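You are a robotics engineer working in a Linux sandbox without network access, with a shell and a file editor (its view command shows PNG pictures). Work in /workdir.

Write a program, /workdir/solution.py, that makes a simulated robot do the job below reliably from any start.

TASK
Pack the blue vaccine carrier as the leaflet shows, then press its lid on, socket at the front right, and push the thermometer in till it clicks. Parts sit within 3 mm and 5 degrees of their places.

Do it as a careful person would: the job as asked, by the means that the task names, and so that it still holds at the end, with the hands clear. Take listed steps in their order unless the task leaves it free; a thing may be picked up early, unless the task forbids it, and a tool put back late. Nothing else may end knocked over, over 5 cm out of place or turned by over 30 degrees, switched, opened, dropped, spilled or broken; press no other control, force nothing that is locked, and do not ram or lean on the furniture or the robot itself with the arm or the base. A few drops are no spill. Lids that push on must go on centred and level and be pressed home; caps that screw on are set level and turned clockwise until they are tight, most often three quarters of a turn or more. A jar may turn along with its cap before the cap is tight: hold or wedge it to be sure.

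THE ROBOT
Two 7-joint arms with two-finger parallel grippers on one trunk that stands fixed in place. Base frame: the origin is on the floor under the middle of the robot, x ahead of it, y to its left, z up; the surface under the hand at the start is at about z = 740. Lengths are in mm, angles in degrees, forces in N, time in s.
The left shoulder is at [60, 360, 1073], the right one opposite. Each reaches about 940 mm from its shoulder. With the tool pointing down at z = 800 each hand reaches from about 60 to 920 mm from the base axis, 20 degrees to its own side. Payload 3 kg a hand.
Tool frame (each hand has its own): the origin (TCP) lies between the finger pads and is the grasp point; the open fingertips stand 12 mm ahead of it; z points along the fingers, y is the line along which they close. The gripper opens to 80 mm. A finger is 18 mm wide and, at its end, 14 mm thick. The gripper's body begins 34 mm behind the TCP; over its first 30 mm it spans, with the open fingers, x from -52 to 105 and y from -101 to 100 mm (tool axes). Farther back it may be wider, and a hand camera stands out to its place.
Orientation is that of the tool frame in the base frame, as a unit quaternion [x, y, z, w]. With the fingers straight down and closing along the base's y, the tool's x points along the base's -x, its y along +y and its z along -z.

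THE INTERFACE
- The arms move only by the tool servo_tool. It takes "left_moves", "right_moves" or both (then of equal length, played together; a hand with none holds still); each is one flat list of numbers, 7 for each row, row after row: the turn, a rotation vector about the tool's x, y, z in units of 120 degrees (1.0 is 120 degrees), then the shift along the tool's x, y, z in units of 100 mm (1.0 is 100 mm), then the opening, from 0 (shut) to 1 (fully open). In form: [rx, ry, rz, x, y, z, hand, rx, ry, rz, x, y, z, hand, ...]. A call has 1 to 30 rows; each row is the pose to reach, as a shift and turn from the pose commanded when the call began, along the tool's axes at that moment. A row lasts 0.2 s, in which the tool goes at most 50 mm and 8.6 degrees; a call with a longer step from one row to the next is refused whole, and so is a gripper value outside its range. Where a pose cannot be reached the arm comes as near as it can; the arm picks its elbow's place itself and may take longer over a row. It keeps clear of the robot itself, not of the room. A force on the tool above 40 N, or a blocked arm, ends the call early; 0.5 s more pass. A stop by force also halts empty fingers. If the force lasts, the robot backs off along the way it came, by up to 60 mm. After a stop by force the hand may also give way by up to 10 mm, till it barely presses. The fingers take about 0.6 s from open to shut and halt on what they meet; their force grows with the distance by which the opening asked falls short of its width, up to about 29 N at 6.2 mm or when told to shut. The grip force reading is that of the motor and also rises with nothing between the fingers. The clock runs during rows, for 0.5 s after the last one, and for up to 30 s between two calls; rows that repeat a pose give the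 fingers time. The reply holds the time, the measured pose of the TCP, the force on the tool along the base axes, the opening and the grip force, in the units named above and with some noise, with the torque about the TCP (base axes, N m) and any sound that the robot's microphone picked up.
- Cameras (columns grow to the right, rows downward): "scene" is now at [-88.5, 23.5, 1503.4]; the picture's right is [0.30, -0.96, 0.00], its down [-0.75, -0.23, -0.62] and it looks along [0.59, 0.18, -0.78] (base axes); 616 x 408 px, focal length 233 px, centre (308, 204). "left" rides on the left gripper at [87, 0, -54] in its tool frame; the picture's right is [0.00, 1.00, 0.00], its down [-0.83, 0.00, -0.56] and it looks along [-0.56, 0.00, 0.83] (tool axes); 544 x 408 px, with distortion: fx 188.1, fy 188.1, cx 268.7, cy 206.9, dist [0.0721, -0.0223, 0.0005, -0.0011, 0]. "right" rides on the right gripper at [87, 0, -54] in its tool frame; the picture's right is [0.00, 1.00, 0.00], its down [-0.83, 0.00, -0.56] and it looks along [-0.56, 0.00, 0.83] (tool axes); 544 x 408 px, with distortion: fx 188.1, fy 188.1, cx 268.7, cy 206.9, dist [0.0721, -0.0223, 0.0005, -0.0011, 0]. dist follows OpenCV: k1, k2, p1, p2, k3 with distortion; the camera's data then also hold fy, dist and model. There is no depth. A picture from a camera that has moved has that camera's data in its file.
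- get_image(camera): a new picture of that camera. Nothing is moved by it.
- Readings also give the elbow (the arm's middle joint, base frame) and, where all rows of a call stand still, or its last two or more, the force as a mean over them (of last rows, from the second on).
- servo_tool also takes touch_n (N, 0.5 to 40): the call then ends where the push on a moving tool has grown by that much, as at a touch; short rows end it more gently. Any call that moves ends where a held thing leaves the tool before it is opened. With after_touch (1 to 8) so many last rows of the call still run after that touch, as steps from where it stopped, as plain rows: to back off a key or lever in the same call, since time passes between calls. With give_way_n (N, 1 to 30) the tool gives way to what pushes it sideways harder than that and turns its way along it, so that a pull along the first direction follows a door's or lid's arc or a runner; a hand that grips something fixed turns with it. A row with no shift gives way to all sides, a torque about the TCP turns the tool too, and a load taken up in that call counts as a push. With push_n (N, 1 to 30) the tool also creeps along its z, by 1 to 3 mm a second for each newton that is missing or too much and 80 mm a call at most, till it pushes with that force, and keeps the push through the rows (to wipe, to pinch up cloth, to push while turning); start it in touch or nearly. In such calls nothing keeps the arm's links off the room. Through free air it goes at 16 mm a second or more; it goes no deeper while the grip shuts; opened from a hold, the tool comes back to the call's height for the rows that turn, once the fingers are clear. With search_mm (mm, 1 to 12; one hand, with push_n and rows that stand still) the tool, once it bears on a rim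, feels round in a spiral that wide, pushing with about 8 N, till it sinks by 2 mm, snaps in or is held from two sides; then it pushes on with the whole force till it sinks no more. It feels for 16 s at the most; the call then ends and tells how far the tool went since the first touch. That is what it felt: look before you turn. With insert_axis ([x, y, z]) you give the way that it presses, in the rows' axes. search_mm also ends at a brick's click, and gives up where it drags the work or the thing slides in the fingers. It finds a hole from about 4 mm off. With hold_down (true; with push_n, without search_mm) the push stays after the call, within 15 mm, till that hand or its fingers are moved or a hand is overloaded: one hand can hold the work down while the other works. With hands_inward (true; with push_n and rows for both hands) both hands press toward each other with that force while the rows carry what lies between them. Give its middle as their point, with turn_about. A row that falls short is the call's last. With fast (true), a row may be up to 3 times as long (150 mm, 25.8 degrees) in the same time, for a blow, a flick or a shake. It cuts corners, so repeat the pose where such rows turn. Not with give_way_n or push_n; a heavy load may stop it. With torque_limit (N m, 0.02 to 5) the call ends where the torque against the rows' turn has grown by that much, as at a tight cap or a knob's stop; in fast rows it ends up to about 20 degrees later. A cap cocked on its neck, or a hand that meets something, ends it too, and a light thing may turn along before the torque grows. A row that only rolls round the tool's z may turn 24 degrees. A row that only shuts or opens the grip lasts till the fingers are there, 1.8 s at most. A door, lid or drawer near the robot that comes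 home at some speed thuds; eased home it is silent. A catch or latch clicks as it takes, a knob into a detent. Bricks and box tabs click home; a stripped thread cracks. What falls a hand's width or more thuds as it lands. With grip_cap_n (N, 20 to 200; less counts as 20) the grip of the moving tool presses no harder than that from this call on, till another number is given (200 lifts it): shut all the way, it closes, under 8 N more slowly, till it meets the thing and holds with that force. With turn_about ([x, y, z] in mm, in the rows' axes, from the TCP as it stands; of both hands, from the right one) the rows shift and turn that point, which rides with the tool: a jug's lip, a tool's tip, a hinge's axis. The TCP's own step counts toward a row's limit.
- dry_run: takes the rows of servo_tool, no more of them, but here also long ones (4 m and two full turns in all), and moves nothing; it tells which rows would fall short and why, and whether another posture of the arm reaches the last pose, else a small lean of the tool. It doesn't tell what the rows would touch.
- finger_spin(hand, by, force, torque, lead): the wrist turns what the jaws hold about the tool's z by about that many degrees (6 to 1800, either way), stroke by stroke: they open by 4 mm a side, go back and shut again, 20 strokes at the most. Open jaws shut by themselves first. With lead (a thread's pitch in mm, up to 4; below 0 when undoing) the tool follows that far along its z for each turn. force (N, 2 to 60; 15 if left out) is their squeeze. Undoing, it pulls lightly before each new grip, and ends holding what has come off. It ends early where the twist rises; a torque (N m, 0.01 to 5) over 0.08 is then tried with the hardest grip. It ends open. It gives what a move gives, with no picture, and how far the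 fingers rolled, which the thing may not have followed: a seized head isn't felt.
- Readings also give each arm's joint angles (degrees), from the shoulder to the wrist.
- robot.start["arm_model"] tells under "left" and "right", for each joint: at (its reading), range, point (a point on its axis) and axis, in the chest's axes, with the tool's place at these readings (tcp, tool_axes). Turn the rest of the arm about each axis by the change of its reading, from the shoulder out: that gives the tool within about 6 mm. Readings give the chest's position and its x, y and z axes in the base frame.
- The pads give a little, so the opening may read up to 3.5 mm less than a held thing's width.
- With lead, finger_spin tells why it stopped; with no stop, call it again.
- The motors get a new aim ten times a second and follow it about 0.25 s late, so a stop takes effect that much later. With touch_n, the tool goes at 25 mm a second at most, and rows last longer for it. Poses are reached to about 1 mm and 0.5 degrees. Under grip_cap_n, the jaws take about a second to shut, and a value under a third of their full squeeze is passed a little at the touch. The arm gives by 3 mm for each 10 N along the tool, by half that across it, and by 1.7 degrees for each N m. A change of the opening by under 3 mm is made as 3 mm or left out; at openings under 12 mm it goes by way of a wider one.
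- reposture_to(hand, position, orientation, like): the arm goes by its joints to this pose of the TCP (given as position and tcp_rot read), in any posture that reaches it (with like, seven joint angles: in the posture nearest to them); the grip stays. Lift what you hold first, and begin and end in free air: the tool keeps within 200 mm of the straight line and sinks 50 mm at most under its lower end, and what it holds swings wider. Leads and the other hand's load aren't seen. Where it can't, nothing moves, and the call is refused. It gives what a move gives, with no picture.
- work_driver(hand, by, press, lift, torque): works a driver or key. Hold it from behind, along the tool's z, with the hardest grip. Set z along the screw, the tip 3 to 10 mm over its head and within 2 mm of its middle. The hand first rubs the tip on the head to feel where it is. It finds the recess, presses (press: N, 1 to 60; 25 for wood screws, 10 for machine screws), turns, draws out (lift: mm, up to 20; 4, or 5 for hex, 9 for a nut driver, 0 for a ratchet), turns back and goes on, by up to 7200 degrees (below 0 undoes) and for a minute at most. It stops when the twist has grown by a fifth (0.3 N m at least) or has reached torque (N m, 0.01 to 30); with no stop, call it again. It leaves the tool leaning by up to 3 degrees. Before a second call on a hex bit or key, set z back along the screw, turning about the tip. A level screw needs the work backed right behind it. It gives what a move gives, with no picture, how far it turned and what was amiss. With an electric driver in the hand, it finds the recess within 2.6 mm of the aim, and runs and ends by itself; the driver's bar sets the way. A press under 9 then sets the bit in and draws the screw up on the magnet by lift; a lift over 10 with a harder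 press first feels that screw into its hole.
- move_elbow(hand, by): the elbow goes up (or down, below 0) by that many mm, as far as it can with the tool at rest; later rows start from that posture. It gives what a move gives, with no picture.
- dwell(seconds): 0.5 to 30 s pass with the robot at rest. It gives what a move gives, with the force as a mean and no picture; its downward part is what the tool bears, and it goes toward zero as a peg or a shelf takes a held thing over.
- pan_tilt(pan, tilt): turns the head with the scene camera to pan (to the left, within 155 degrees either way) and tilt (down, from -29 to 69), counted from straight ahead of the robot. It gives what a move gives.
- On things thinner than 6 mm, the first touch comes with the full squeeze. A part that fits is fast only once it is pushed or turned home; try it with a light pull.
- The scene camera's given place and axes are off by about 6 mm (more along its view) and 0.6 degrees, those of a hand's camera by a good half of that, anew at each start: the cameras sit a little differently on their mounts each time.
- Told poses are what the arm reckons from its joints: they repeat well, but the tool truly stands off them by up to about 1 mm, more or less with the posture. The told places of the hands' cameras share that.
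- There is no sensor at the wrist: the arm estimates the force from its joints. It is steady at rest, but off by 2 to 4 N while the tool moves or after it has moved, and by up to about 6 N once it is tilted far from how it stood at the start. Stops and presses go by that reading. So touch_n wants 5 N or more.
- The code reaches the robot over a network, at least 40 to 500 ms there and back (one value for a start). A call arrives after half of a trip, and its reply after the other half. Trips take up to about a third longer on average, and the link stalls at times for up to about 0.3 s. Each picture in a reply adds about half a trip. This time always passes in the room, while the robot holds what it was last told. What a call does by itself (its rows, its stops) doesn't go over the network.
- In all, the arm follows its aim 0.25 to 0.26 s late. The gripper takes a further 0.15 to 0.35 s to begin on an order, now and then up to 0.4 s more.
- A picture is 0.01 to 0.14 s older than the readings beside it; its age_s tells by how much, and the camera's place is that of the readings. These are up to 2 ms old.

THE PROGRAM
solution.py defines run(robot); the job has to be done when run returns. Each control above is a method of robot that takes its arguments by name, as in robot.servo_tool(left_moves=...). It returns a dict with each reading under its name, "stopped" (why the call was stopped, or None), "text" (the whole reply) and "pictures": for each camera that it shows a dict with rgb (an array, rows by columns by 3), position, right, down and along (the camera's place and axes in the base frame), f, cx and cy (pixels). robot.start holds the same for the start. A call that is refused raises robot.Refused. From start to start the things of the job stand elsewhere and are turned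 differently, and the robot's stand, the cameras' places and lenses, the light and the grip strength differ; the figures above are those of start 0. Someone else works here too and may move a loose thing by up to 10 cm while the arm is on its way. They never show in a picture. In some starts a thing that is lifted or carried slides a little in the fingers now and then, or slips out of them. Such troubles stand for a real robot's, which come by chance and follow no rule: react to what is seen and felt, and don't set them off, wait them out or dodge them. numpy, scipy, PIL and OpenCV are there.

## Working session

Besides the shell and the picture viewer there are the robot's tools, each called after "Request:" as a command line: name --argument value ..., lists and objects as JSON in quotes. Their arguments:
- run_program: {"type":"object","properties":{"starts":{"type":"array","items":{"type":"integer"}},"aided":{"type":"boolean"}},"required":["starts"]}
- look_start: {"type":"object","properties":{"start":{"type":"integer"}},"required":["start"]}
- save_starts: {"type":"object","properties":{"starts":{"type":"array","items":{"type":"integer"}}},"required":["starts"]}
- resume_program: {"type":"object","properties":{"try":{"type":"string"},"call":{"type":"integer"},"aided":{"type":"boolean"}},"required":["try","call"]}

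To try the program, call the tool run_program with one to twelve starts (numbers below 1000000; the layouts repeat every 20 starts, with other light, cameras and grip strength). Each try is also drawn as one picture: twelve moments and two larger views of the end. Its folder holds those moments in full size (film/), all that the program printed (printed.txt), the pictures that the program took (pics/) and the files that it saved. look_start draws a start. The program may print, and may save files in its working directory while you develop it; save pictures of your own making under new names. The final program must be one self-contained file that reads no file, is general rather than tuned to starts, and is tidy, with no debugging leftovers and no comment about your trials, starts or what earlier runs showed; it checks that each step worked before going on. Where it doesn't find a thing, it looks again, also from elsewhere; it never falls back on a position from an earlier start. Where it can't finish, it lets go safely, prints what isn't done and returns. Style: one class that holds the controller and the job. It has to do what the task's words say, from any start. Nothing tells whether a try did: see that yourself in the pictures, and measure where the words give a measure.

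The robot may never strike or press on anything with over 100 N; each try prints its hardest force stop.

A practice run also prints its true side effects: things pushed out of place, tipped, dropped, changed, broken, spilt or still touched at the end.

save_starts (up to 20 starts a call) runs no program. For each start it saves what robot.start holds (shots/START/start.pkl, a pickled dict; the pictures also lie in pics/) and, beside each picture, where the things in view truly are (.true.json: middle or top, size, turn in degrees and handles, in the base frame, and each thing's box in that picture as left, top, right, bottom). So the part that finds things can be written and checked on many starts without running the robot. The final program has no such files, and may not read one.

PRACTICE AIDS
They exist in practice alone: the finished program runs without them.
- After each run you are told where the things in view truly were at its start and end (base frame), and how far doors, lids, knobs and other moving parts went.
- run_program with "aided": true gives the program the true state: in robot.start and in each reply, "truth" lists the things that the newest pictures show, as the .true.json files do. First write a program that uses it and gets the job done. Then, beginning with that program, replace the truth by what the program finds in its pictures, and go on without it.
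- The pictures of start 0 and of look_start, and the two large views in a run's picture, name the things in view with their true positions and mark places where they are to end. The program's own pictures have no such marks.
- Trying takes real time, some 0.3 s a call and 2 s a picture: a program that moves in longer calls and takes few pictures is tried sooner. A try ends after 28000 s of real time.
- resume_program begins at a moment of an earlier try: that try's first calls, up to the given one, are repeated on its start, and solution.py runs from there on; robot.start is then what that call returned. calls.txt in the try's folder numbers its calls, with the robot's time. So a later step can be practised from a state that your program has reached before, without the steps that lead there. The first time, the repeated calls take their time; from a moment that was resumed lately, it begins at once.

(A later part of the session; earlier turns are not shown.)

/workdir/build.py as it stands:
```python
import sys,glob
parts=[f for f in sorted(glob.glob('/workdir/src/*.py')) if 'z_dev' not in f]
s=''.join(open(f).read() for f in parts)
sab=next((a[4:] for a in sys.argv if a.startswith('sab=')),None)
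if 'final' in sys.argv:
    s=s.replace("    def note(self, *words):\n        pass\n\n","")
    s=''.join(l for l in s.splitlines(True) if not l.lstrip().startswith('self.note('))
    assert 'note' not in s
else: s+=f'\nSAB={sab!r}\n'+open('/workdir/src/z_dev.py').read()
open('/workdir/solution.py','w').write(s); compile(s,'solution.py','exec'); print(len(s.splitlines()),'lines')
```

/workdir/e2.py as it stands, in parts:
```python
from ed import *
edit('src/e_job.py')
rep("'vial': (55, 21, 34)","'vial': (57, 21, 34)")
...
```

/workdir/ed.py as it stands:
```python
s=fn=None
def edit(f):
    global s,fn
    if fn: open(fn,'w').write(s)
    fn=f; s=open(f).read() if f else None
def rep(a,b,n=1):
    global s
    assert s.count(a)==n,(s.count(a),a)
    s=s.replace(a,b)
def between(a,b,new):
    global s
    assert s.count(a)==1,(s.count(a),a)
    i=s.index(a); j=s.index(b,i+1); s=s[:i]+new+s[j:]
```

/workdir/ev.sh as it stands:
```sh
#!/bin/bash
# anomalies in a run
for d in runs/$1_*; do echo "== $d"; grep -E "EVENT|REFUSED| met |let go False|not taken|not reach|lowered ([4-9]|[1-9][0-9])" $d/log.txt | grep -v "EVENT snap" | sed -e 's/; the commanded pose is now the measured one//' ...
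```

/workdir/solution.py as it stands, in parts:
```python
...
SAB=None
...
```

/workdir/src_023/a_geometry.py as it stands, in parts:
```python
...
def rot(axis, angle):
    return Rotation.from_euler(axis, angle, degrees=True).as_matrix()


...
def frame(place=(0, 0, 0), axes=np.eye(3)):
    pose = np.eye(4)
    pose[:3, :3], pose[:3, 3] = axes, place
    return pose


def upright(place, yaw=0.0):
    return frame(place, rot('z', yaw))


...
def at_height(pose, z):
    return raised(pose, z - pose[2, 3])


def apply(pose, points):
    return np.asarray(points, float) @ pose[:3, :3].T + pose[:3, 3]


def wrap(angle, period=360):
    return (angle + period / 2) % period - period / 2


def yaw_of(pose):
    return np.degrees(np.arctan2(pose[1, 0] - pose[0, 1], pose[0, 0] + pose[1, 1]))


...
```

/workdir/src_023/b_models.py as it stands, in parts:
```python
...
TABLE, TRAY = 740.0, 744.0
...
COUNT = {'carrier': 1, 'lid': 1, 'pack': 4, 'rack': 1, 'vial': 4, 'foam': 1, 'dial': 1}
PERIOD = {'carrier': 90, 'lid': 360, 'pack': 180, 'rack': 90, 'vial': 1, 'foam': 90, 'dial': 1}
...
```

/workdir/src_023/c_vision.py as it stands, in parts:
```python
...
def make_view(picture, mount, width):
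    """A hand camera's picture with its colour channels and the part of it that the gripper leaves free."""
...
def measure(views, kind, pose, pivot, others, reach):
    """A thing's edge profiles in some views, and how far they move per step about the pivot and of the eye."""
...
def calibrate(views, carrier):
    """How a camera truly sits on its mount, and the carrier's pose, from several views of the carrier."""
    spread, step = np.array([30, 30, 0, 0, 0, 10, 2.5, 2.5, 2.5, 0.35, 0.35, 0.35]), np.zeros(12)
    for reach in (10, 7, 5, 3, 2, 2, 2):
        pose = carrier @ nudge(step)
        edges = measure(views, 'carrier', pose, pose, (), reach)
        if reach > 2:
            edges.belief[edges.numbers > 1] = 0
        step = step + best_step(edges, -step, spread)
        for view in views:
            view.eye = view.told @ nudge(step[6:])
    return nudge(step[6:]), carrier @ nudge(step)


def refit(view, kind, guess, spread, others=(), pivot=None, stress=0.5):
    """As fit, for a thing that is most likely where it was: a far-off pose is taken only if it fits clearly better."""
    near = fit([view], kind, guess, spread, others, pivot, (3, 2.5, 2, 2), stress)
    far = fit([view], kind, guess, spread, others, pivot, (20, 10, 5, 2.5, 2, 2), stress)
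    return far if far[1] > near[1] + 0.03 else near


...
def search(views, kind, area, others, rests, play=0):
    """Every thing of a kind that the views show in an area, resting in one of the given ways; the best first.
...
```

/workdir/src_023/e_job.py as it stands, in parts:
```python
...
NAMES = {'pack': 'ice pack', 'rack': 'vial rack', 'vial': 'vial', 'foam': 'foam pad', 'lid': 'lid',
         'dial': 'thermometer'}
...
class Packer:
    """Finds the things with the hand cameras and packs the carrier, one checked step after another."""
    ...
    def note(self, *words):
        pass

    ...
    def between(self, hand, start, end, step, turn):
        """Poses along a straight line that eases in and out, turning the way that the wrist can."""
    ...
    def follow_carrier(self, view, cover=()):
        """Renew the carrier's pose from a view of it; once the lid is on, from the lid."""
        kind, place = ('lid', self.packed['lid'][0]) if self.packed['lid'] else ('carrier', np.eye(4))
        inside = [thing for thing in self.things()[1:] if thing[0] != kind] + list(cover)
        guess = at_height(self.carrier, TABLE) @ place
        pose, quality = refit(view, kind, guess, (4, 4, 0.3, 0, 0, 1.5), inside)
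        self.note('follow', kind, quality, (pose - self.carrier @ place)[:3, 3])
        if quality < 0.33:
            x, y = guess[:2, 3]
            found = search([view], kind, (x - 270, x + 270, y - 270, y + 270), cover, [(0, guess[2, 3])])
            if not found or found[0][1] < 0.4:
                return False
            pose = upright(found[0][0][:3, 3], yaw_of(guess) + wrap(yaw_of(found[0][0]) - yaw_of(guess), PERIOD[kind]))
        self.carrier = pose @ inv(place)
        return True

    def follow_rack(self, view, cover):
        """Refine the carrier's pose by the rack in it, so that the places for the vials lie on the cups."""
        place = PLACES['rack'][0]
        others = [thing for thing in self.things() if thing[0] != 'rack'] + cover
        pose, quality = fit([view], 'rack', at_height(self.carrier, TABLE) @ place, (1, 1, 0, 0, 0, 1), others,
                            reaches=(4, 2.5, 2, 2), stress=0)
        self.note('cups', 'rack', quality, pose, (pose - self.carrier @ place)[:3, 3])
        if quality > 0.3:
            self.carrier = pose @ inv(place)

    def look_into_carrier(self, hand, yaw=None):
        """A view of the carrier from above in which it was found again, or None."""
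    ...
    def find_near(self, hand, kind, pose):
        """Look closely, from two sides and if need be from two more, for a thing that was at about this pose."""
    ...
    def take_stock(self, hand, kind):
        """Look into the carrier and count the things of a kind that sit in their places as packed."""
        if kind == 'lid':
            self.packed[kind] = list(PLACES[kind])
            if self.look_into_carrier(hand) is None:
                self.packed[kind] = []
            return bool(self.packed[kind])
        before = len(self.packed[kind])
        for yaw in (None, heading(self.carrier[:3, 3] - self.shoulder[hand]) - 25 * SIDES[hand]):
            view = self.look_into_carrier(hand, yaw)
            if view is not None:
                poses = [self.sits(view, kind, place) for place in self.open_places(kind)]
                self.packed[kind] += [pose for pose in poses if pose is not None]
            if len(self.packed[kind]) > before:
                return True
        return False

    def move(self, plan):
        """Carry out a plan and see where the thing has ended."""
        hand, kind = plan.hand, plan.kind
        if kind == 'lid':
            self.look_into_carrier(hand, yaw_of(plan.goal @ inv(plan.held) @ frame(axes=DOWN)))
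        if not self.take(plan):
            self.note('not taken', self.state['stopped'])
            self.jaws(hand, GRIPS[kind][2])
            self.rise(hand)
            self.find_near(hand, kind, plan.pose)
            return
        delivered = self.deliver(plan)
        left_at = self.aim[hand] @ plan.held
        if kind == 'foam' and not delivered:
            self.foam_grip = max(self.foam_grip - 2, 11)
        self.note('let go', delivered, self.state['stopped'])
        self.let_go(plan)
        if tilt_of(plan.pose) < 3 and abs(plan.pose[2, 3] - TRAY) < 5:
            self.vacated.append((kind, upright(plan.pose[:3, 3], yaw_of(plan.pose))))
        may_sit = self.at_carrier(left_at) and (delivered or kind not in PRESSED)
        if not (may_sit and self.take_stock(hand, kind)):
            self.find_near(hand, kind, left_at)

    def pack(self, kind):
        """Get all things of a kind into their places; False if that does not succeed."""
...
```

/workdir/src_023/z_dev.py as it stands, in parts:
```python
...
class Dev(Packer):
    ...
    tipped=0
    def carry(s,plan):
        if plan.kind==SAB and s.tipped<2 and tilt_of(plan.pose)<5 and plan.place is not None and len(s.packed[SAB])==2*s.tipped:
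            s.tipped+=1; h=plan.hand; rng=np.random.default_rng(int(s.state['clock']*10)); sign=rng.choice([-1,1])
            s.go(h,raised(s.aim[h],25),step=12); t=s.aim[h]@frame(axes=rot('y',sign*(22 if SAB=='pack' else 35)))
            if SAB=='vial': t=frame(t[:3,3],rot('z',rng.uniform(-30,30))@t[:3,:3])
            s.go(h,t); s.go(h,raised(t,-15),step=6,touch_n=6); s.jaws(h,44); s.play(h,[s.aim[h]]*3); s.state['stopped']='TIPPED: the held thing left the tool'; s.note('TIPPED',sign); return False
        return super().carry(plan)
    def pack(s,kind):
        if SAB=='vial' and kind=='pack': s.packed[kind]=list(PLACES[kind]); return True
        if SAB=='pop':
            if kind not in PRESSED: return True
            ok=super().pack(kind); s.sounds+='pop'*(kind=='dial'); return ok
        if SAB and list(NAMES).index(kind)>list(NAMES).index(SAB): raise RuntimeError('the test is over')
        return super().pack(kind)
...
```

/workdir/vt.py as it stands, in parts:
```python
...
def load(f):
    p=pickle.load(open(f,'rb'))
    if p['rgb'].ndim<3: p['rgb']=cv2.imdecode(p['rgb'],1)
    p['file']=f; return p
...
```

```bash
cd /workdir && cat > /tmp/m.py <<'EOF'
import glob,re,numpy as np
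for f in sorted(glob.glob('/workdir/runs/0*/log.txt')):
    if f[14:17] not in ('010','011','014','019','021','023'): continue
    out=[];kind=None;first=False
    for l in open(f):
        w=l.split()
        if ' plan ' in l: kind=w[3]; first=True
        if 'EVENT' in l and 'left the tool' in l: out.append(f'OUT {kind}{w[0]}')
        if ' held ' in l and first:
            first=False
            b=re.findall(r'\[([^\[\]]*)\]',l); d=np.array([float(x) for x in b[-2].split()]); r=np.array([float(x) for x in b[-1].split()]); e=np.array([float(x) for x in b[-3].split()])
            z=d[2]+e[2]
            if z>1.5 or (kind!='dial' and abs(d[0])>2.2): out.append(f'{kind}{w[0]} z{z:.1f} x{d[0]:.1f} r{r}')
    if out: print(f[14:26],' | '.join(out))
EOF
python3 /tmp/m.py; grep -E "vial|EVENT|gripped" runs/023_start81/log.txt | grep -v check | sed -n 6,60p | cut -c1-170
```

```text
[230] p33 gripped 17.0
[257] p35 plan vial right 4.7 18.7 True [ 603. -237.  744.]
[262] p36 above vial 0.72 err[ 1.1  0.1 -0.2] yaw 0.0 tilt 0/0
[266] p37 close vial 0.63 err[ 1.3 -0.   0. ] yaw 0.0 tilt 0/0 [ 0.7 -0.1  0.1]
[268] p37 gripped 20.0
[276] p38 held vial 0.54 err[ 0.8 -0.   0.5] yaw 0.0 tilt 0/0 [ 0.2 -0.   0.5] [-0. -0. -0.]
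[283] p39 held vial 0.56 err[0.9 0.4 0.2] yaw 0.0 tilt 0/0 [ 0.2 -0.1 -0.2] [ 0. -0.  0.]
[291] p40 plan vial right 4.71 18.7 True [ 328.7 -169.6  744.4]
[296] p41 above vial 0.66 err[0.3 0.1 0.4] yaw 0.0 tilt 0/0
[300] p42 close vial 0.57 err[1.1 0.1 0. ] yaw 0.0 tilt 0/0 [ 0.6  0.  -0.5]
[302] p42 gripped 19.6
   [303] EVENT None stopped in row 5 (right hand): the held thing left the tool; the commanded pose is now the measured one [328.5, -169.6, 833.2]
[314] p44 search vial [(([ 329., -170.]), 0, 0.72), (([ 341., -225.]), 0, 0.61)]
[314] p44 plan vial right 4.7 18.7 True [ 328.8 -169.6  743.1]
[320] p45 above vial 0.64 err[ 1.   0.3 -0.9] yaw 0.0 tilt 0/0
[324] p46 close vial 0.59 err[1.3 0.4 0. ] yaw 0.0 tilt 0/0 [0.3 0.5 0.4]
[326] p46 gripped 20.0
[334] p47 held vial 0.58 err[ 1.4 -0.1  0.2] yaw 0.0 tilt 1/0 [0.2 0.1 0.3] [-0.1 -0.  -0. ]
[341] p48 held vial 0.64 err[1.4 0.1 0.2] yaw 0.0 tilt 1/0 [ 0.2  0.1 -0.3] [-0.1 -0.   0. ]
[354] p49 plan vial right 5.44 18.7 True [ 479.4 -239.1  744.3]
[360] p50 above vial 0.69 err[0.5 0.6 0.2] yaw 0.0 tilt 0/0
[364] p51 close vial 0.64 err[0.5 1.2 0. ] yaw 0.0 tilt 0/0 [0.5 0.8 0.2]
[366] p51 gripped 20.0
[374] p52 held vial 0.65 err[ 0.1  1.2 -0.4] yaw 0.0 tilt 1/1 [ 0.2 -0.4  1.4] [ 0.2 -0.1 -0. ]
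[385] p53 held vial 0.74 err[0.4 0.8 0.2] yaw 0.0 tilt 0/0 [ 0.1 -0.  -0.1] [ 0. -0.  0.]
[394] p54 plan vial right 7.5 18.7 True [ 340.6 -225.2  743.8]
[400] p55 above vial 0.7 err[-0.2  0.1 -0.3] yaw 0.0 tilt 0/0
[404] p56 close vial 0.69 err[-0.2  0.5  0. ] yaw 0.0 tilt 0/0 [0.  1.  1.1]
[406] p56 gripped 20.0
   [408] EVENT None stopped in row 7 (right hand): the held thing left the tool; the commanded pose is now the measured one [341.0, -226.0, 854.2]
[424] p58 search vial []
[432] p60 there? vial 0.04 err[-0.  43.4 62.5] yaw 0.0 tilt 2/81
[432] p60 there? vial 0.05 err[-3.3 36.6 84. ] yaw 0.0 tilt 2/81
[432] p60 search vial [(([ 343., -240.]), 82, 0.65)]
[451] p60 plan vial right 7.2 0 False [ 342.7 -239.7  756.7]
[456] p61 above vial 0.82 err[ 0.4 -0.8  0.1] yaw 0.0 tilt 82/81
[460] p62 close vial 0.65 err[ 0.6 -1.   0.7] yaw 0.0 tilt 81/81 [0.2 0.6 0.9]
[462] p62 gripped 20.0
[470] p63 held vial 0.56 err[-0.5  0.6  1.1] yaw 0.0 tilt 90/90 [-0.1 -0.1  0.2] [-0.   0.1 -0. ]
[494] p65 search vial []
[503] p67 there? vial 0.7 err[-0.2 -0.1  2.5] yaw 0.0 tilt 89/90
[503] p67 there? vial 0.68 err[-0.4 -0.1  3.5] yaw 0.0 tilt 86/90
[503] p67 search vial [(([399., -57.]), 88, 0.62)]
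[503] p67 plan vial right 10.93 0 False [398.8 -56.6 757.9]
[515] p68 above vial 0.53 err[-0.5  0.6  2.3] yaw 0.0 tilt 89/90
[519] p69 close vial 0.71 err[-0.8  0.6  1.7] yaw 0.0 tilt 89/90 [ 0.2 -0.  -0.4]
[521] p69 gripped 20.0
[530] p70 held vial 0.34 err[2.8 0.3 0.5] yaw 0.0 tilt 0/3 [-0.8 -0.   1.3] [-0.  -0.2  0. ]
[558] p72 search vial [(([ 326., -170.]), 0, 0.77)]
[558] p72 plan vial right 6.18 18.7 True [ 325.8 -169.6  743.2]
[564] p73 above vial 0.7 err[-0.3  0.7 -0.8] yaw 0.0 tilt 0/0
[567] p74 close vial 0.66 err[-0.6  0.8  0. ] yaw 0.0 tilt 0/0 [-0.2  0.4  0.8]
[569] p74 gripped 20.0
[577] p75 held vial 0.76 err[-0.8  0.  -0.1] yaw 0.0 tilt 1/1 [ 0.4 -0.4  0.1] [0.2 0.1 0. ]
[584] p76 held vial 0.77 err[-0.9  0.6 -0.1] yaw 0.0 tilt 1/1 [ 0.  -0.1 -0.1] [ 0.1 -0.1  0. ]Traceback (most recent call last):
  File "/tmp/m.py", line 11, in <module>
    b=re.findall(r'\[([^\[\]]*)\]',l); d=np.array([float(x) for x in b[-2].split()]); r=np.array([float(x) for x in b[-1].split()]); e=np.array([float(x) for x in b[-3].split()])
                                                                                                  ~~~~~^^^
ValueError: could not convert string to float: '497.9,'
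```

```bash
cd /workdir && sed -i "s/if ' held ' in l and first:/if w[2:3]==['held'] and first:/" /tmp/m.py && python3 /tmp/m.py | cut -c1-260
```

```text
010_start12/ OUT pack[156] | pack[189] z1.9 x0.2 r[ 0.4  0.3 -2.3]
010_start13/ OUT pack[122] | rack[228] z2.1 x1.7 r[-0.   0.9 -3.6] | vial[270] z2.7 x0.0 r[-0. -0. -0.] | OUT vial[334]
010_start6/l OUT pack[76] | OUT pack[250] | pack[536] z2.1 x0.8 r[ 0.1 -0.  -5. ] | pack[684] z2.3 x0.5 r[-0.1 -0.3 -2.9] | pack[886] z4.2 x0.1 r[-0.1  0.2  1.9]
010_start8/l OUT pack[164] | pack[209] z6.8 x0.6 r[0.2 0.1 0.6]
011_start13/ pack[176] z2.0 x0.3 r[ 0.2  0.4 -1.8]
011_start15/ OUT pack[205]
011_start17/ OUT pack[147]
011_start19/ pack[84] z4.8 x0.6 r[ 0.5  0.1 -0.8]
011_start8/l pack[111] z4.4 x1.6 r[0.9 0.5 4. ] | pack[146] z3.9 x0.9 r[ 0.2  0.8 -2.7]
014_start23/ dial[608] z2.0 x0.2 r[0.2 0.4 0. ]
014_start25/ pack[114] z3.7 x-0.0 r[ 0.3  0.3 -4.2] | pack[200] z4.1 x-0.0 r[ 0.2 -0.2 -4.4] | vial[420] z2.9 x1.0 r[ 0.3 -0.2  0. ] | OUT lid[568]
014_start27/ vial[330] z2.6 x-0.3 r[-0.  -0.2  0. ]
014_start35/ OUT pack[74]
019_start29/ pack[92] z5.5 x1.3 r[-0.2  0.6  0.9]
019_start30/ OUT pack[79] | vial[362] z3.1 x0.5 r[0.  0.3 0. ] | OUT foam[558]
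019_start31/ pack[94] z7.1 x1.0 r[ 0.5  0.3 -4.9]
021_start61/ OUT pack[85] | pack[160] z2.3 x0.3 r[ 0.1  0.3 -2. ] | foam[562] z2.0 x0.6 r[-0.   0.3 -0. ]
021_start62/ OUT pack[111] | pack[141] z4.4 x0.6 r[0.1 0.3 2.6] | rack[267] z3.6 x1.2 r[-0.1  0.9 -2.1]
021_start65/ OUT pack[124] | pack[158] z3.8 x0.8 r[0.1 0.5 2.7] | pack[209] z4.7 x0.6 r[0.  0.2 4. ]
021_start66/ pack[135] z3.1 x0.4 r[0.1 0.3 4.5] | OUT pack[276]
021_start67/ pack[173] z2.1 x0.3 r[ 0.7  0.  -1.7] | pack[210] z2.8 x0.2 r[ 0.6 -0.3 -2.6]
021_start68/ dial[602] z1.7 x0.2 r[-0.3 -0.5 -0. ]
023_start73/ OUT pack[159]
023_start74/ pack[84] z3.3 x0.0 r[ 0.2 -0.1 -2. ] | pack[167] z3.3 x1.2 r[ 0.5  0.3 -7.3]
023_start77/ rack[249] z2.9 x0.2 r[0.3 0.7 2.6]
023_start78/ pack[124] z2.0 x0.8 r[0.1 0.3 4.6]
023_start79/ pack[216] z1.4 x2.7 r[-0.7  1.1 -2. ]
023_start80/ vial[403] z2.1 x-0.2 r[ 0.  -0.2 -0. ]
023_start81/ OUT vial[303] | OUT vial[408] | vial[530] z1.8 x-0.8 r[-0.  -0.2  0. ]
```

```bash
cd /workdir && cat > e3.py <<'EOF'
from ed import *
edit('src/c_vision.py')
rep('''        edges = measure(views, 'carrier', pose, pose, (), reach)
        if reach > 2:
''','''        edges = measure(views, 'carrier', pose, pose, (), reach)
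        if edges is None:
            break
        if reach > 2:
''')
edit(None)
EOF
python3 e3.py; cat > t_follow.py <<'EOF'
import glob,pickle,os
exec(''.join(open(f).read() for f in sorted(glob.glob('/workdir/src/*.py')) if 'z_dev' not in f))
np.set_printoptions(precision=1,suppress=True)
rng=np.random.default_rng(0); res={}
for d in sorted(glob.glob('runs/023_*')):
    for f in sorted(glob.glob(d+'/p*_look_into_carrier.pkl'))[-3:]+sorted(glob.glob(d+'/p*_dial_align.pkl'))[:1]+sorted(glob.glob(d+'/p*_foam_align.pkl'))[:1]+sorted(glob.glob(d+'/p*_vial_align.pkl'))[:1]+sorted(glob.glob(d+'/p*_pack_align.pkl'))[-1:]:
        p=pickle.load(open(f,'rb')); p['rgb']=cv2.imdecode(p['rgb'],1); v=make_view(p,p['mount'],p['width'])
        P=Packer.__new__(Packer); C=p['carrier']; P.loose={k:[] for k in NAMES}; P.packed={k:[] for k in NAMES}
        for k,t in p['things'][1:]:
            if np.abs(apply(inv(C),t[:3,3])[:2]).max()<105: P.packed[k].append(inv(C)@t)
        a=rng.uniform(0,360); P.carrier=frame(rot('z',a)@(rng.uniform(30,100),0,0))@C@upright((0,0,0),rng.uniform(-20,20))
        cover=[(p['plan']['kind'],p['tcp']@p['plan']['held'])] if 'plan' in p else []
        ok=P.follow_carrier(v,cover); e=norm((P.carrier-C)[:2,3])
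        res.setdefault((p['tag'],bool(P.packed['lid'])),[]).append(round(e,1) if ok else None)
for k,v in res.items(): print(k,[x if x is None else float(x) for x in v])
EOF
python3 t_follow.py
```

```text
('look_into_carrier', False) [0.7, 0.3, 0.5, 0.6, 1.6, 0.5, 0.1, 0.9, 0.4, 0.7, 0.4, 0.1]
('look_into_carrier', True) [0.3, 0.4, 0.3, 0.6, 0.5, 1.0, 0.2, 0.8, 0.2, 0.5, 0.4, 0.7, 0.5, 0.7, 0.2, 0.2, 0.4, 0.3, 0.5, 0.7, 35.2, 0.1, 0.2, 0.2]
('dial_align', True) [0.8, None, None, 0.4, 1.8, 0.7, 0.9, 1.7, 0.7, 1.4, 0.6, None]
('foam_align', False) [None, None, None, None, None, None, None, None, None, None, None, None]
('vial_align', False) [None, 57.1, None, None, 8.6, None, 0.3, None, 12.6, 0.3, None, 20.2]
('pack_align', False) [None, None, None, None, None, 11.4, None, None, None, None, None, None]
```

```bash
cd /workdir && cat > /tmp/m.py <<'EOF'
import glob,re,numpy as np
Q={}
for f in sorted(glob.glob('/workdir/runs/0*/log.txt')):
    if f[14:17] not in ('014','019','021','023'): continue
    last=None
    for l in open(f):
        w=l.split()
        if w[2:3]==['held']: last=(w[1],w[3])
        if w[2:3]==['follow']:
            k=(w[3],last[1] if last and last[0]==w[1] else '-'); Q.setdefault(k,[]).append(float(w[4]))
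            d=np.array([float(x) for x in re.findall(r'\[([^\[\]]*)\]',l)[-1].split()])
            if np.abs(d).max()>3 or float(w[4])<0.36: print(f[14:26],k,l.strip())
        if w[2:3]==['cups']: Q.setdefault('cups',[]).append(float(w[4]))
        if w[2:3]==['calibrated'] and float(w[4])<0.55: print(f[14:26],l.strip())
for k,v in Q.items(): print(k,len(v),np.percentile(v,[0,1,5,50,100]).round(2))
EOF
python3 /tmp/m.py
```

```text
014_start23/ ('lid', 'dial') [555] p75 follow lid 0.29 [1.1 0.8 0.2]
014_start23/ ('lid', 'dial') [556] p76 follow lid 0.3 [1.  1.2 0.2]
014_start23/ ('lid', 'dial') [558] p77 follow lid 0.3 [0.8 0.7 0.2]
014_start25/ [23] p6 calibrated left 0.3 [-1.7  7.5  2.6] [-0.2  0.5  0.1]
019_start37/ ('lid', 'dial') [590] p70 follow lid 0.34 [0.6 0.5 0.4]
021_start63/ ('lid', 'dial') [669] p74 follow lid 0.35 [-0.2  0.4  0.3]
021_start66/ [21] p6 calibrated left 0.27 [ 2.  -8.6 -4.1] [0.  0.3 0.1]
023_start81/ ('lid', 'dial') [716] p91 follow lid 0.33 [0.4 1.2 0.2]
('carrier', 'pack') 203 [0.56 0.58 0.61 0.73 0.85]
('carrier', '-') 483 [0.49 0.62 0.72 0.82 0.89]
('carrier', 'rack') 49 [0.57 0.58 0.69 0.78 0.84]
('carrier', 'vial') 208 [0.51 0.6  0.63 0.69 0.8 ]
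cups 377 [0.35 0.41 0.44 0.57 0.73]
('carrier', 'foam') 43 [0.48 0.48 0.51 0.69 0.87]
('lid', '-') 84 [0.57 0.57 0.68 0.75 0.86]
('lid', 'dial') 57 [0.29 0.3  0.32 0.54 0.81]
```

```bash
cd /workdir && cat > e4.py <<'EOF'
from ed import *
edit('src/e_job.py')
between("        guess = at_height(self.carrier, TABLE) @ place\n","    def follow_rack",'''        guess, spread = at_height(self.carrier, TABLE) @ place, (4, 4, 0.3, 0, 0, 1.5)
        pose, quality = refit(view, kind, guess, spread, inside)
        self.note('follow', kind, quality, (pose - self.carrier @ place)[:3, 3])
        if quality < 0.55:
            x, y, z = guess[:3, 3]
            for found, _ in search([view], kind, (x - 270, x + 270, y - 270, y + 270), (), [(0, z)])[:3]:
                yaw = yaw_of(guess) + wrap(yaw_of(found) - yaw_of(guess), PERIOD[kind])
                moved = refit(view, kind, upright((*found[:2, 3], z), yaw), spread, inside)
                if moved[1] > max(quality + 0.05, 0.4):
                    pose, quality = moved
        if quality < (0.25 if kind == 'lid' and cover else 0.36):
            return False
        self.carrier = pose @ inv(place)
        return True

''')
rep('''            self.find_near(hand, kind, left_at)

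''','''            self.look_into_carrier(hand)
            self.find_near(hand, kind, left_at)

''')
edit(None)
EOF
python3 e4.py; time python3 t_follow.py
```

```text
('look_into_carrier', False) [0.8, 0.3, 0.5, 0.6, 1.6, 0.5, 0.1, 0.9, 0.4, 0.7, 0.4, 0.1]
('look_into_carrier', True) [0.3, 0.4, 0.3, 0.6, 0.5, 1.0, 0.1, 0.8, 0.2, 0.1, 0.3, 0.7, 0.5, 0.7, 0.2, 0.3, 0.3, 0.3, 0.4, 0.8, 0.3, 0.1, 0.1, 0.9]
('dial_align', True) [0.3, None, 1.0, 0.9, 1.2, 0.9, 0.9, None, 0.9, None, 0.4, None]
('foam_align', False) [7.3, 0.6, 10.5, 7.3, 1.9, 41.9, 0.6, 0.9, 0.3, 12.0, 1.2, 7.2]
('vial_align', False) [None, 57.1, None, None, 8.6, 206.6, 0.3, None, None, 0.3, 0.3, 20.2]
('pack_align', False) [None, 0.4, 0.3, 0.1, 0.2, 0.9, 0.3, 0.3, 0.4, 0.3, None, None]
real	0m38.038s
user	1m8.746s
sys	0m0.115s
```

```bash
cd /workdir && sed -i "s/ok=P.follow_carrier(v,cover); e=norm((P.carrier-C)\[:2,3\])/ok=P.follow_carrier(v,cover); e=norm((P.carrier-C)[:2,3]); k='lid' if P.packed['lid'] else 'carrier'; q=fit([v],k,P.carrier@(P.packed['lid'][0] if k=='lid' else np.eye(4)),(1,1,0,0,0,.5),[t for t in P.things()[1:] if t[0]!=k]+cover,reaches=(2,2))[1]/; s/append(round(e,1) if ok else None)/append(f'{e:.1f}\/{q:.2f}' if ok else '-')/; s/print(k,\[x if x is None else float(x) for x in v\])/print(k,*v)/; s/for d in sorted(glob.glob('runs\/023_\*'))/for d in sorted(glob.glob('runs\/023_*'))*2/" t_follow.py && python3 t_follow.py
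```

```text
('look_into_carrier', False) 0.8/0.85 0.3/0.84 0.5/0.82 0.6/0.82 1.6/0.87 0.5/0.88 0.1/0.85 0.9/0.85 0.4/0.83 0.7/0.84 0.4/0.86 0.1/0.87 0.8/0.85 0.3/0.84 0.5/0.82 0.6/0.82 1.6/0.87 0.5/0.88 0.1/0.85 0.8/0.85 0.4/0.83 0.7/0.84 0.4/0.86 0.1/0.87
('look_into_carrier', True) 0.3/0.83 0.4/0.72 0.3/0.84 0.6/0.69 0.5/0.84 1.0/0.69 0.1/0.83 0.8/0.73 0.2/0.84 0.1/0.73 0.3/0.83 0.7/0.73 0.5/0.83 0.7/0.61 0.2/0.83 0.3/0.73 0.3/0.74 0.3/0.73 0.4/0.79 0.8/0.70 0.3/0.83 0.1/0.75 0.1/0.77 0.9/0.58 0.3/0.83 0.4/0.72 0.3/0.84 0.6/0.69 0.5/0.84 1.0/0.69 0.1/0.83 0.8/0.73 0.2/0.84 0.1/0.73 0.3/0.83 0.7/0.73 0.5/0.83 0.7/0.61 0.2/0.83 0.3/0.73 0.3/0.74 0.3/0.73 0.4/0.79 0.8/0.70 0.3/0.83 0.1/0.76 0.1/0.77 0.9/0.58
('dial_align', True) 0.3/0.60 - 1.0/0.56 0.9/0.60 1.2/0.49 0.9/0.56 0.9/0.69 - 0.9/0.57 - 0.4/0.62 - 0.3/0.60 - 1.0/0.55 0.9/0.60 1.2/0.49 0.9/0.56 0.9/0.69 - 0.9/0.57 - 0.4/0.62 -
('foam_align', False) 7.3/0.65 0.6/0.67 10.5/0.56 7.3/0.72 1.9/0.52 41.9/0.40 0.6/0.72 0.9/0.73 0.3/0.68 12.0/0.70 1.2/0.87 7.2/0.62 12.5/0.64 0.6/0.67 12.7/0.55 0.6/0.80 - - 0.6/0.72 0.9/0.73 0.3/0.68 10.5/0.70 1.2/0.87 0.4/0.71
('vial_align', False) - 57.1/0.57 - - 8.6/0.66 206.6/0.37 0.3/0.71 - - 0.3/0.71 0.3/0.79 20.2/0.62 12.8/0.57 57.1/0.57 - - 8.6/0.66 0.4/0.69 0.3/0.71 - - 0.3/0.71 - -
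('pack_align', False) - 0.4/0.61 0.3/0.66 0.1/0.58 0.2/0.66 0.9/0.77 0.3/0.71 0.3/0.66 0.4/0.67 0.3/0.66 - - - 0.4/0.61 0.2/0.66 0.1/0.58 0.1/0.66 37.0/0.61 0.2/0.71 0.3/0.66 0.4/0.67 0.3/0.66 0.6/0.80 -
```

```bash
cd /workdir && cat > e5.py <<'EOF'
from ed import *
edit('src/e_job.py')
rep('''        """Renew the carrier's pose from a view of it; once the lid is on, from the lid."""
''','''        """Renew the carrier's pose from a view of it; once the lid is on, from the lid.

        Past a thing in the hand too little shows for more than a small correction.
        """
''')
rep("        if quality < 0.55:\n            x, y, z = guess","        if quality < 0.55 and not cover:\n            x, y, z = guess")
rep("        if quality < (0.25 if kind == 'lid' and cover else 0.36):\n","        if quality < (0.25 if kind == 'lid' and cover else 0.36) or cover and norm((pose - guess)[:2, 3]) > 5:\n")
edit('src/z_dev.py')
rep('''    def carry(s,plan):
''','''    fooled=()
    def carry(s,plan):
        if SAB=='moved' and plan.kind not in s.fooled and plan.place is not None and len(s.packed[plan.kind])==(COUNT[plan.kind]>1):
            s.fooled+=(plan.kind,); rng=np.random.default_rng(int(s.state['clock']*10)); d=frame(rot('z',rng.uniform(0,360))@(rng.uniform(15,70),0,0))@s.carrier@upright((0,0,0),rng.uniform(-10,10))@inv(s.carrier)
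            s.carrier=d@s.carrier; plan.goal=d@plan.goal; s.note('FOOLED',plan.kind,(s.carrier-inv(d)@s.carrier)[:3,3])
''')
rep("        if SAB and list(NAMES)","        if SAB in NAMES and list(NAMES)")
edit(None)
EOF
python3 e5.py; python3 t_follow.py; sed -n '/def move/,/def pack/p' src/e_job.py
```

```text
('look_into_carrier', False) 0.8/0.85 0.3/0.84 0.5/0.82 0.6/0.82 1.6/0.87 0.5/0.88 0.1/0.85 0.9/0.85 0.4/0.83 0.7/0.84 0.4/0.86 0.1/0.87 0.8/0.85 0.3/0.84 0.5/0.82 0.6/0.82 1.6/0.87 0.5/0.88 0.1/0.85 0.8/0.85 0.4/0.83 0.7/0.84 0.4/0.86 0.1/0.87
('look_into_carrier', True) 0.3/0.83 0.4/0.72 0.3/0.84 0.6/0.69 0.5/0.84 1.0/0.69 0.1/0.83 0.8/0.73 0.2/0.84 0.1/0.73 0.3/0.83 0.7/0.73 0.5/0.83 0.7/0.61 0.2/0.83 0.3/0.73 0.3/0.74 0.3/0.73 0.4/0.79 0.8/0.70 0.3/0.83 0.1/0.75 0.1/0.77 0.9/0.58 0.3/0.83 0.4/0.72 0.3/0.84 0.6/0.69 0.5/0.84 1.0/0.69 0.1/0.83 0.8/0.73 0.2/0.84 0.1/0.73 0.3/0.83 0.7/0.73 0.5/0.83 0.7/0.61 0.2/0.83 0.3/0.73 0.3/0.74 0.3/0.73 0.4/0.79 0.8/0.70 0.3/0.83 0.1/0.76 0.1/0.77 0.9/0.58
('dial_align', True) - - - - - - - - - - - - - - - - - - - - - - - -
('foam_align', False) - - - - - - - - - - - - - - - - - - - - - - - -
('vial_align', False) - - - - - - - - - - - - - - - - - - - - - - - -
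('pack_align', False) - - - - - - - - - - - - - - - - - - - - - - - -
    def move(self, plan):
        """Carry out a plan and see where the thing has ended."""
        hand, kind = plan.hand, plan.kind
        if kind == 'lid':
            self.look_into_carrier(hand, yaw_of(plan.goal @ inv(plan.held) @ frame(axes=DOWN)))
        if not self.take(plan):
            self.note('not taken', self.state['stopped'])
            self.jaws(hand, GRIPS[kind][2])
            self.rise(hand)
            self.find_near(hand, kind, plan.pose)
            return
        delivered = self.deliver(plan)
        left_at = self.aim[hand] @ plan.held
        if kind == 'foam' and not delivered:
            self.foam_grip = max(self.foam_grip - 2, 11)
        self.note('let go', delivered, self.state['stopped'])
        self.let_go(plan)
        if tilt_of(plan.pose) < 3 and abs(plan.pose[2, 3] - TRAY) < 5:
            self.vacated.append((kind, upright(plan.pose[:3, 3], yaw_of(plan.pose))))
        may_sit = self.at_carrier(left_at) and (delivered or kind not in PRESSED)
        if not (may_sit and self.take_stock(hand, kind)):
            self.look_into_carrier(hand)
            self.find_near(hand, kind, left_at)

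    def pack(self, kind):
```

```bash
cd /workdir && python3 build.py sab=moved
```

```text
1336 lines
```

Request:
run_program --starts '[72,78,82,84]' --aided true

```text
start 72: the program ran to its end; ended at 962 s after 519 calls; force stops 0; side effects: none; picture: runs/024_start72/film.png
truly, at the start (base frame, mm): insulated carrier middle [591.0, 60.0, 808.0], turned -90.0 degrees; ice pack middle [376.0, 422.0, 787.0], turned -81.0 degrees; ice pack middle [398.0, 284.0, 787.0], turned -81.0 degrees; ice pack middle [499.0, 252.0, 787.0], turned 9.0 degrees; ice pack middle [625.0, 272.0, 787.0], turned 9.0 degrees; vial rack middle [400.0, -157.0, 785.0], turned 97.0 degrees; vaccine vial middle [400.0, -249.0, 771.0], turned -179.0 degrees; vaccine vial middle [430.0, -335.0, 771.0], turned -7.0 degrees; vaccine vial middle [537.0, -341.0, 771.0], turned 68.0 degrees; vaccine vial middle [486.0, -314.0, 771.0], turned -99.0 degrees; foam pad middle [568.0, -191.0, 760.0], turned -90.0 degrees; carrier lid middle [547.0, 411.0, 776.0], turned -81.0 degrees; dial thermometer middle [590.0, -346.0, 760.0], turned -90.0 degrees; vial tray middle [506.0, -241.0, 750.0], turned -90.0 degrees; ice pack tray middle [508.0, 368.0, 746.0], turned -81.0 degrees
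truly, at the end (base frame, mm): insulated carrier middle [591.0, 60.0, 808.0], turned -90.0 degrees; carrier lid middle [591.0, 60.0, 897.0], turned -90.0 degrees; dial thermometer middle [532.0, 0.0, 915.0], turned -91.0 degrees; ice pack tray middle [508.0, 368.0, 746.0], turned -81.0 degrees
The carrier is packed and shut, and the thermometer is in its socket.
clock 961.5 pictures 124 cpu 34

start 78: the program ran to its end; ended at 941 s after 525 calls; force stops 0; side effects: none; picture: runs/024_start78/film.png
truly, at the start (base frame, mm): insulated carrier middle [448.0, 271.0, 808.0], turned -83.0 degrees; ice pack middle [320.0, 633.0, 787.0], turned -87.0 degrees; ice pack middle [328.0, 493.0, 787.0], turned -87.0 degrees; ice pack middle [411.0, 445.0, 787.0], turned -6.0 degrees; ice pack middle [552.0, 458.0, 787.0], turned 3.0 degrees; vial rack middle [364.0, 50.0, 785.0], turned -87.0 degrees; vaccine vial middle [423.0, -76.0, 771.0], turned -164.0 degrees; vaccine vial middle [325.0, -100.0, 771.0], turned -106.0 degrees; vaccine vial middle [365.0, -63.0, 771.0], turned -80.0 degrees; vaccine vial middle [478.0, -114.0, 771.0], turned 102.0 degrees; foam pad middle [523.0, 23.0, 760.0], turned -87.0 degrees; carrier lid middle [489.0, 603.0, 776.0], turned -87.0 degrees; dial thermometer middle [528.0, -117.0, 758.0], turned 179.0 degrees; vial tray middle [464.0, -30.0, 750.0], turned -87.0 degrees; ice pack tray middle [446.0, 565.0, 746.0], turned -87.0 degrees
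truly, at the end (base frame, mm): insulated carrier middle [449.0, 271.0, 808.0], turned -83.0 degrees; carrier lid middle [449.0, 271.0, 897.0], turned -84.0 degrees; dial thermometer middle [396.0, 204.0, 915.0], turned 169.0 degrees; ice pack tray middle [446.0, 565.0, 746.0], turned -87.0 degrees
The carrier is packed and shut, and the thermometer is in its socket.
clock 941.2 pictures 122 cpu 34

start 82: the program ran to its end; ended at 930 s after 487 calls; force stops 0; side effects: none; picture: runs/024_start82/film.png
truly, at the start (base frame, mm): insulated carrier middle [588.0, 131.0, 808.0], turned -89.0 degrees; ice pack middle [413.0, 539.0, 787.0], turned -77.0 degrees; ice pack middle [413.0, 386.0, 787.0], turned -94.0 degrees; ice pack middle [504.0, 333.0, 787.0], turned -4.0 degrees; ice pack middle [631.0, 325.0, 787.0], turned -4.0 degrees; vial rack middle [463.0, -55.0, 785.0], turned -90.0 degrees; vaccine vial middle [515.0, -190.0, 771.0], turned -149.0 degrees; vaccine vial middle [587.0, -223.0, 771.0], turned 46.0 degrees; vaccine vial middle [451.0, -189.0, 771.0], turned -7.0 degrees; vaccine vial middle [417.0, -139.0, 771.0], turned 179.0 degrees; foam pad middle [634.0, -79.0, 760.0], turned 89.0 degrees; carrier lid middle [586.0, 477.0, 776.0], turned -94.0 degrees; dial thermometer middle [643.0, -245.0, 760.0], turned -90.0 degrees; vial tray middle [558.0, -140.0, 750.0], turned -90.0 degrees; vaccine carrier leaflet middle [972.0, 195.0, 873.0], turned -81.0 degrees; ice pack tray middle [539.0, 444.0, 746.0], turned -94.0 degrees
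truly, at the end (base frame, mm): insulated carrier middle [588.0, 131.0, 808.0], turned -89.0 degrees; carrier lid middle [588.0, 131.0, 897.0], turned -89.0 degrees; dial thermometer middle [529.0, 71.0, 915.0], turned -90.0 degrees; ice pack tray middle [539.0, 444.0, 746.0], turned -94.0 degrees
The carrier is packed and shut, and the thermometer is in its socket.
clock 930.1 pictures 123 cpu 34

start 84: the program ran to its end; ended at 970 s after 501 calls; force stops 0; side effects: none; picture: runs/024_start84/film.png
truly, at the start (base frame, mm): insulated carrier middle [492.0, 212.0, 808.0], turned -103.0 degrees; ice pack middle [344.0, 610.0, 787.0], turned -92.0 degrees; ice pack middle [339.0, 470.0, 787.0], turned -92.0 degrees; ice pack middle [431.0, 419.0, 787.0], turned -2.0 degrees; ice pack middle [559.0, 414.0, 787.0], turned -2.0 degrees; vial rack middle [359.0, 0.0, 785.0], turned -90.0 degrees; vaccine vial middle [345.0, -103.0, 771.0], turned 76.0 degrees; vaccine vial middle [480.0, -147.0, 771.0], turned -117.0 degrees; vaccine vial middle [395.0, -175.0, 771.0], turned 72.0 degrees; vaccine vial middle [450.0, -199.0, 771.0], turned 112.0 degrees; foam pad middle [527.0, -23.0, 760.0], turned 2.0 degrees; carrier lid middle [509.0, 565.0, 776.0], turned -92.0 degrees; dial thermometer middle [539.0, -190.0, 760.0], turned -90.0 degrees; ice pack tray middle [463.0, 530.0, 746.0], turned -92.0 degrees; vial tray middle [454.0, -85.0, 750.0], turned -90.0 degrees
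truly, at the end (base frame, mm): insulated carrier middle [493.0, 212.0, 808.0], turned -103.0 degrees; carrier lid middle [493.0, 212.0, 897.0], turned -103.0 degrees; dial thermometer middle [421.0, 168.0, 915.0], turned -87.0 degrees; ice pack tray middle [463.0, 530.0, 746.0], turned -92.0 degrees
The carrier is packed and shut, and the thermometer is in its socket.
clock 970.3 pictures 124 cpu 35
```

```bash
cd /workdir && python3 verify.py 024; ./ev.sh 024 8; grep -h -A7 "FOOLED lid" runs/024_*/log.txt | cut -c1-150
```

```text
024_start72 pack x4 d1.4 z803-803 t0 y1 | rack x1 d1.0 z801-801 t0 y0 | vial x4 d2.0 z792-792 t0 y0 | pad x1 d0.0 z864-864 t0 y1
024_start78 pack x4 d1.7 z803-803 t0 y1 | rack x1 d1.4 z801-801 t0 y1 | vial x4 d1.7 z792-792 t0 y0 | pad x1 d0.0 z864-864 t0 y1
024_start82 pack x4 d1.3 z803-803 t0 y0 | rack x1 d1.0 z801-801 t0 y1 | vial x4 d1.5 z792-792 t0 y0 | pad x1 d0.0 z864-864 t0 y1
024_start84 pack x4 d1.7 z803-803 t0 y0 | rack x1 d1.0 z801-801 t0 y1 | vial x4 d1.5 z792-792 t0 y0 | pad x1 d1.4 z864-864 t0 y1
== runs/024_start72
[449] p62 met 9.15 row 24 (right hand): the force on the tool change
[460] p63 met 9.27 row 24 (right hand): the force on the tool change
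== runs/024_start78
   [306] EVENT None row 7 (right hand): the held thing left the tool [364.5, 50.4, 876.4]
[306] p43 let go False row 7 (right hand): the held thing left the tool;
[536] p75 not reachable right pick [366.  -62.  803.3] [ 0.  0. -1.]
== runs/024_start82
== runs/024_start84
[730] p96 FOOLED lid [ 8. 16.  0.]
[738] p97 held lid 0.72 err[ 0.2 -0.2  0.6] yaw -0.3 tilt 1/0 [-0.2 -0.1 -0.4] [-0.  -0.   0.1]
[741] p97 settle [ 0.2  0.1 -0. ]
[743] p97 touched 12.31 stopped in row 6 (left hand): the force on the tool changed  None
[743] p97 pressed 12.31 stopped in row 6 (left hand): the force on the tool changed  None [-0.5, 0.3, -3.9]
[745] p98 held lid 0.72 err[ 0.1 -0.2  0.8] yaw -0.3 tilt 0/0 [ 0.  -0.1 -0.1] [ 0.1 -0.   0. ]
[748] p98 settle [ 0.3  0.1 -0. ]
[750] p98 touched 12.4 stopped in row 6 (left hand): the force on the tool changed  None
--
[685] p94 FOOLED lid [-26.1  57.2   0. ]
[693] p95 held lid 0.73 err[-0.3 -0.3  0.6] yaw -0.1 tilt 0/0 [-0.  -0.3 -0.5] [0.  0.1 0.1]
[696] p95 settle [ 0.4 -0.3 -0. ]
[697] p95 settle [ 0.3 -0.4 -0. ]
[698] p95 settle [ 0.3 -0.4 -0. ]
[699] p95 settle [-0.3  0.3 -0. ]
[702] p95 touched 12.46 stopped in row 6 (left hand): the force on the tool changed  None
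[702] p95 pressed 12.46 stopped in row 6 (left hand): the force on the tool changed  None [-0.8, 0.3, -2.2]
--
[705] p96 FOOLED lid [-40.4  17.9   0. ]
[713] p97 held lid 0.68 err[-0.5 -1.1  0.4] yaw -0.3 tilt 1/0 [ 0.6  0.2 -1. ] [-0.2  0.1  0.2]
[716] p97 settle [-0.6 -0.2 -0. ]
[717] p97 settle [ 0.3 -0.2 -0. ]
[718] p97 settle [ 0.3 -0.1 -0. ]
[720] p97 touched 13.11 stopped in row 6 (left hand): the force on the tool changed  None
[720] p97 pressed 13.11 stopped in row 6 (left hand): the force on the tool changed  None [-0.2, -0.6, -1.9]
[722] p98 held lid 0.68 err[-0.1 -0.8  1. ] yaw 0.3 tilt 0/0 [ 0.   0.1 -0. ] [-0.1 -0.   0. ]
--
[735] p96 FOOLED lid [-16.1   0.8   0. ]
[743] p97 held lid 0.77 err[ 0.1 -1.1 -0.1] yaw 0.2 tilt 0/0 [-0.2  0.1 -0.4] [-0.   0.2 -0.1]
[746] p97 settle [-0.1 -0.1 -0. ]
[748] p97 touched 12.53 stopped in row 6 (left hand): the force on the tool changed  None
[748] p97 pressed 12.53 stopped in row 6 (left hand): the force on the tool changed  None [0.5, -0.6, -2.9]
[751] p98 held lid 0.75 err[ 0.  -0.8  0.6] yaw 0.2 tilt 0/0 [-0.   0.  -0.1] [-0. -0. -0.]
[754] p98 settle [-0.2  0.2 -0. ]
[756] p98 touched 12.7 stopped in row 5 (left hand): the force on the tool changed  None
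```

```bash
cd /workdir && rm -rf src_024; cp -r src src_024; python3 build.py final && cp solution.py final_a.py; awk 'length>120' solution.py; grep -n -i -E "truth|open\(|pickle|note|debug|start [0-9]|trial|run [0-9]" solution.py; python3 -m pyflakes solution.py 2>&1 | head; python3 - <<'EOF'
import ast,re
s=open('/workdir/solution.py').read(); t=ast.parse(s)
names=[n.name for n in ast.walk(t) if isinstance(n,(ast.FunctionDef,ast.ClassDef))]+[x.id for n in t.body if isinstance(n,ast.Assign) for tt in n.targets for x in ast.walk(tt) if isinstance(x,ast.Name)]
print([n for n in names if len(re.findall(r'\b'+n+r'\b',s))<2])
for f in ast.walk(t):
    if isinstance(f,ast.FunctionDef):
        st={x.id for x in ast.walk(f) if isinstance(x,ast.Name) and isinstance(x.ctx,ast.Store)}; ld={x.id for x in ast.walk(f) if isinstance(x,ast.Name) and isinstance(x.ctx,ast.Load)}
        if st-ld-{'_'}: print(f.name,st-ld)
EOF
```

```text
1241 lines
                drop = max(0, (0.7 if kind == 'vial' else 1.5) - self.room(heights, hand, put, points)) if effort < np.inf else 0
python3.13: No module named pyflakes
['__init__']
```

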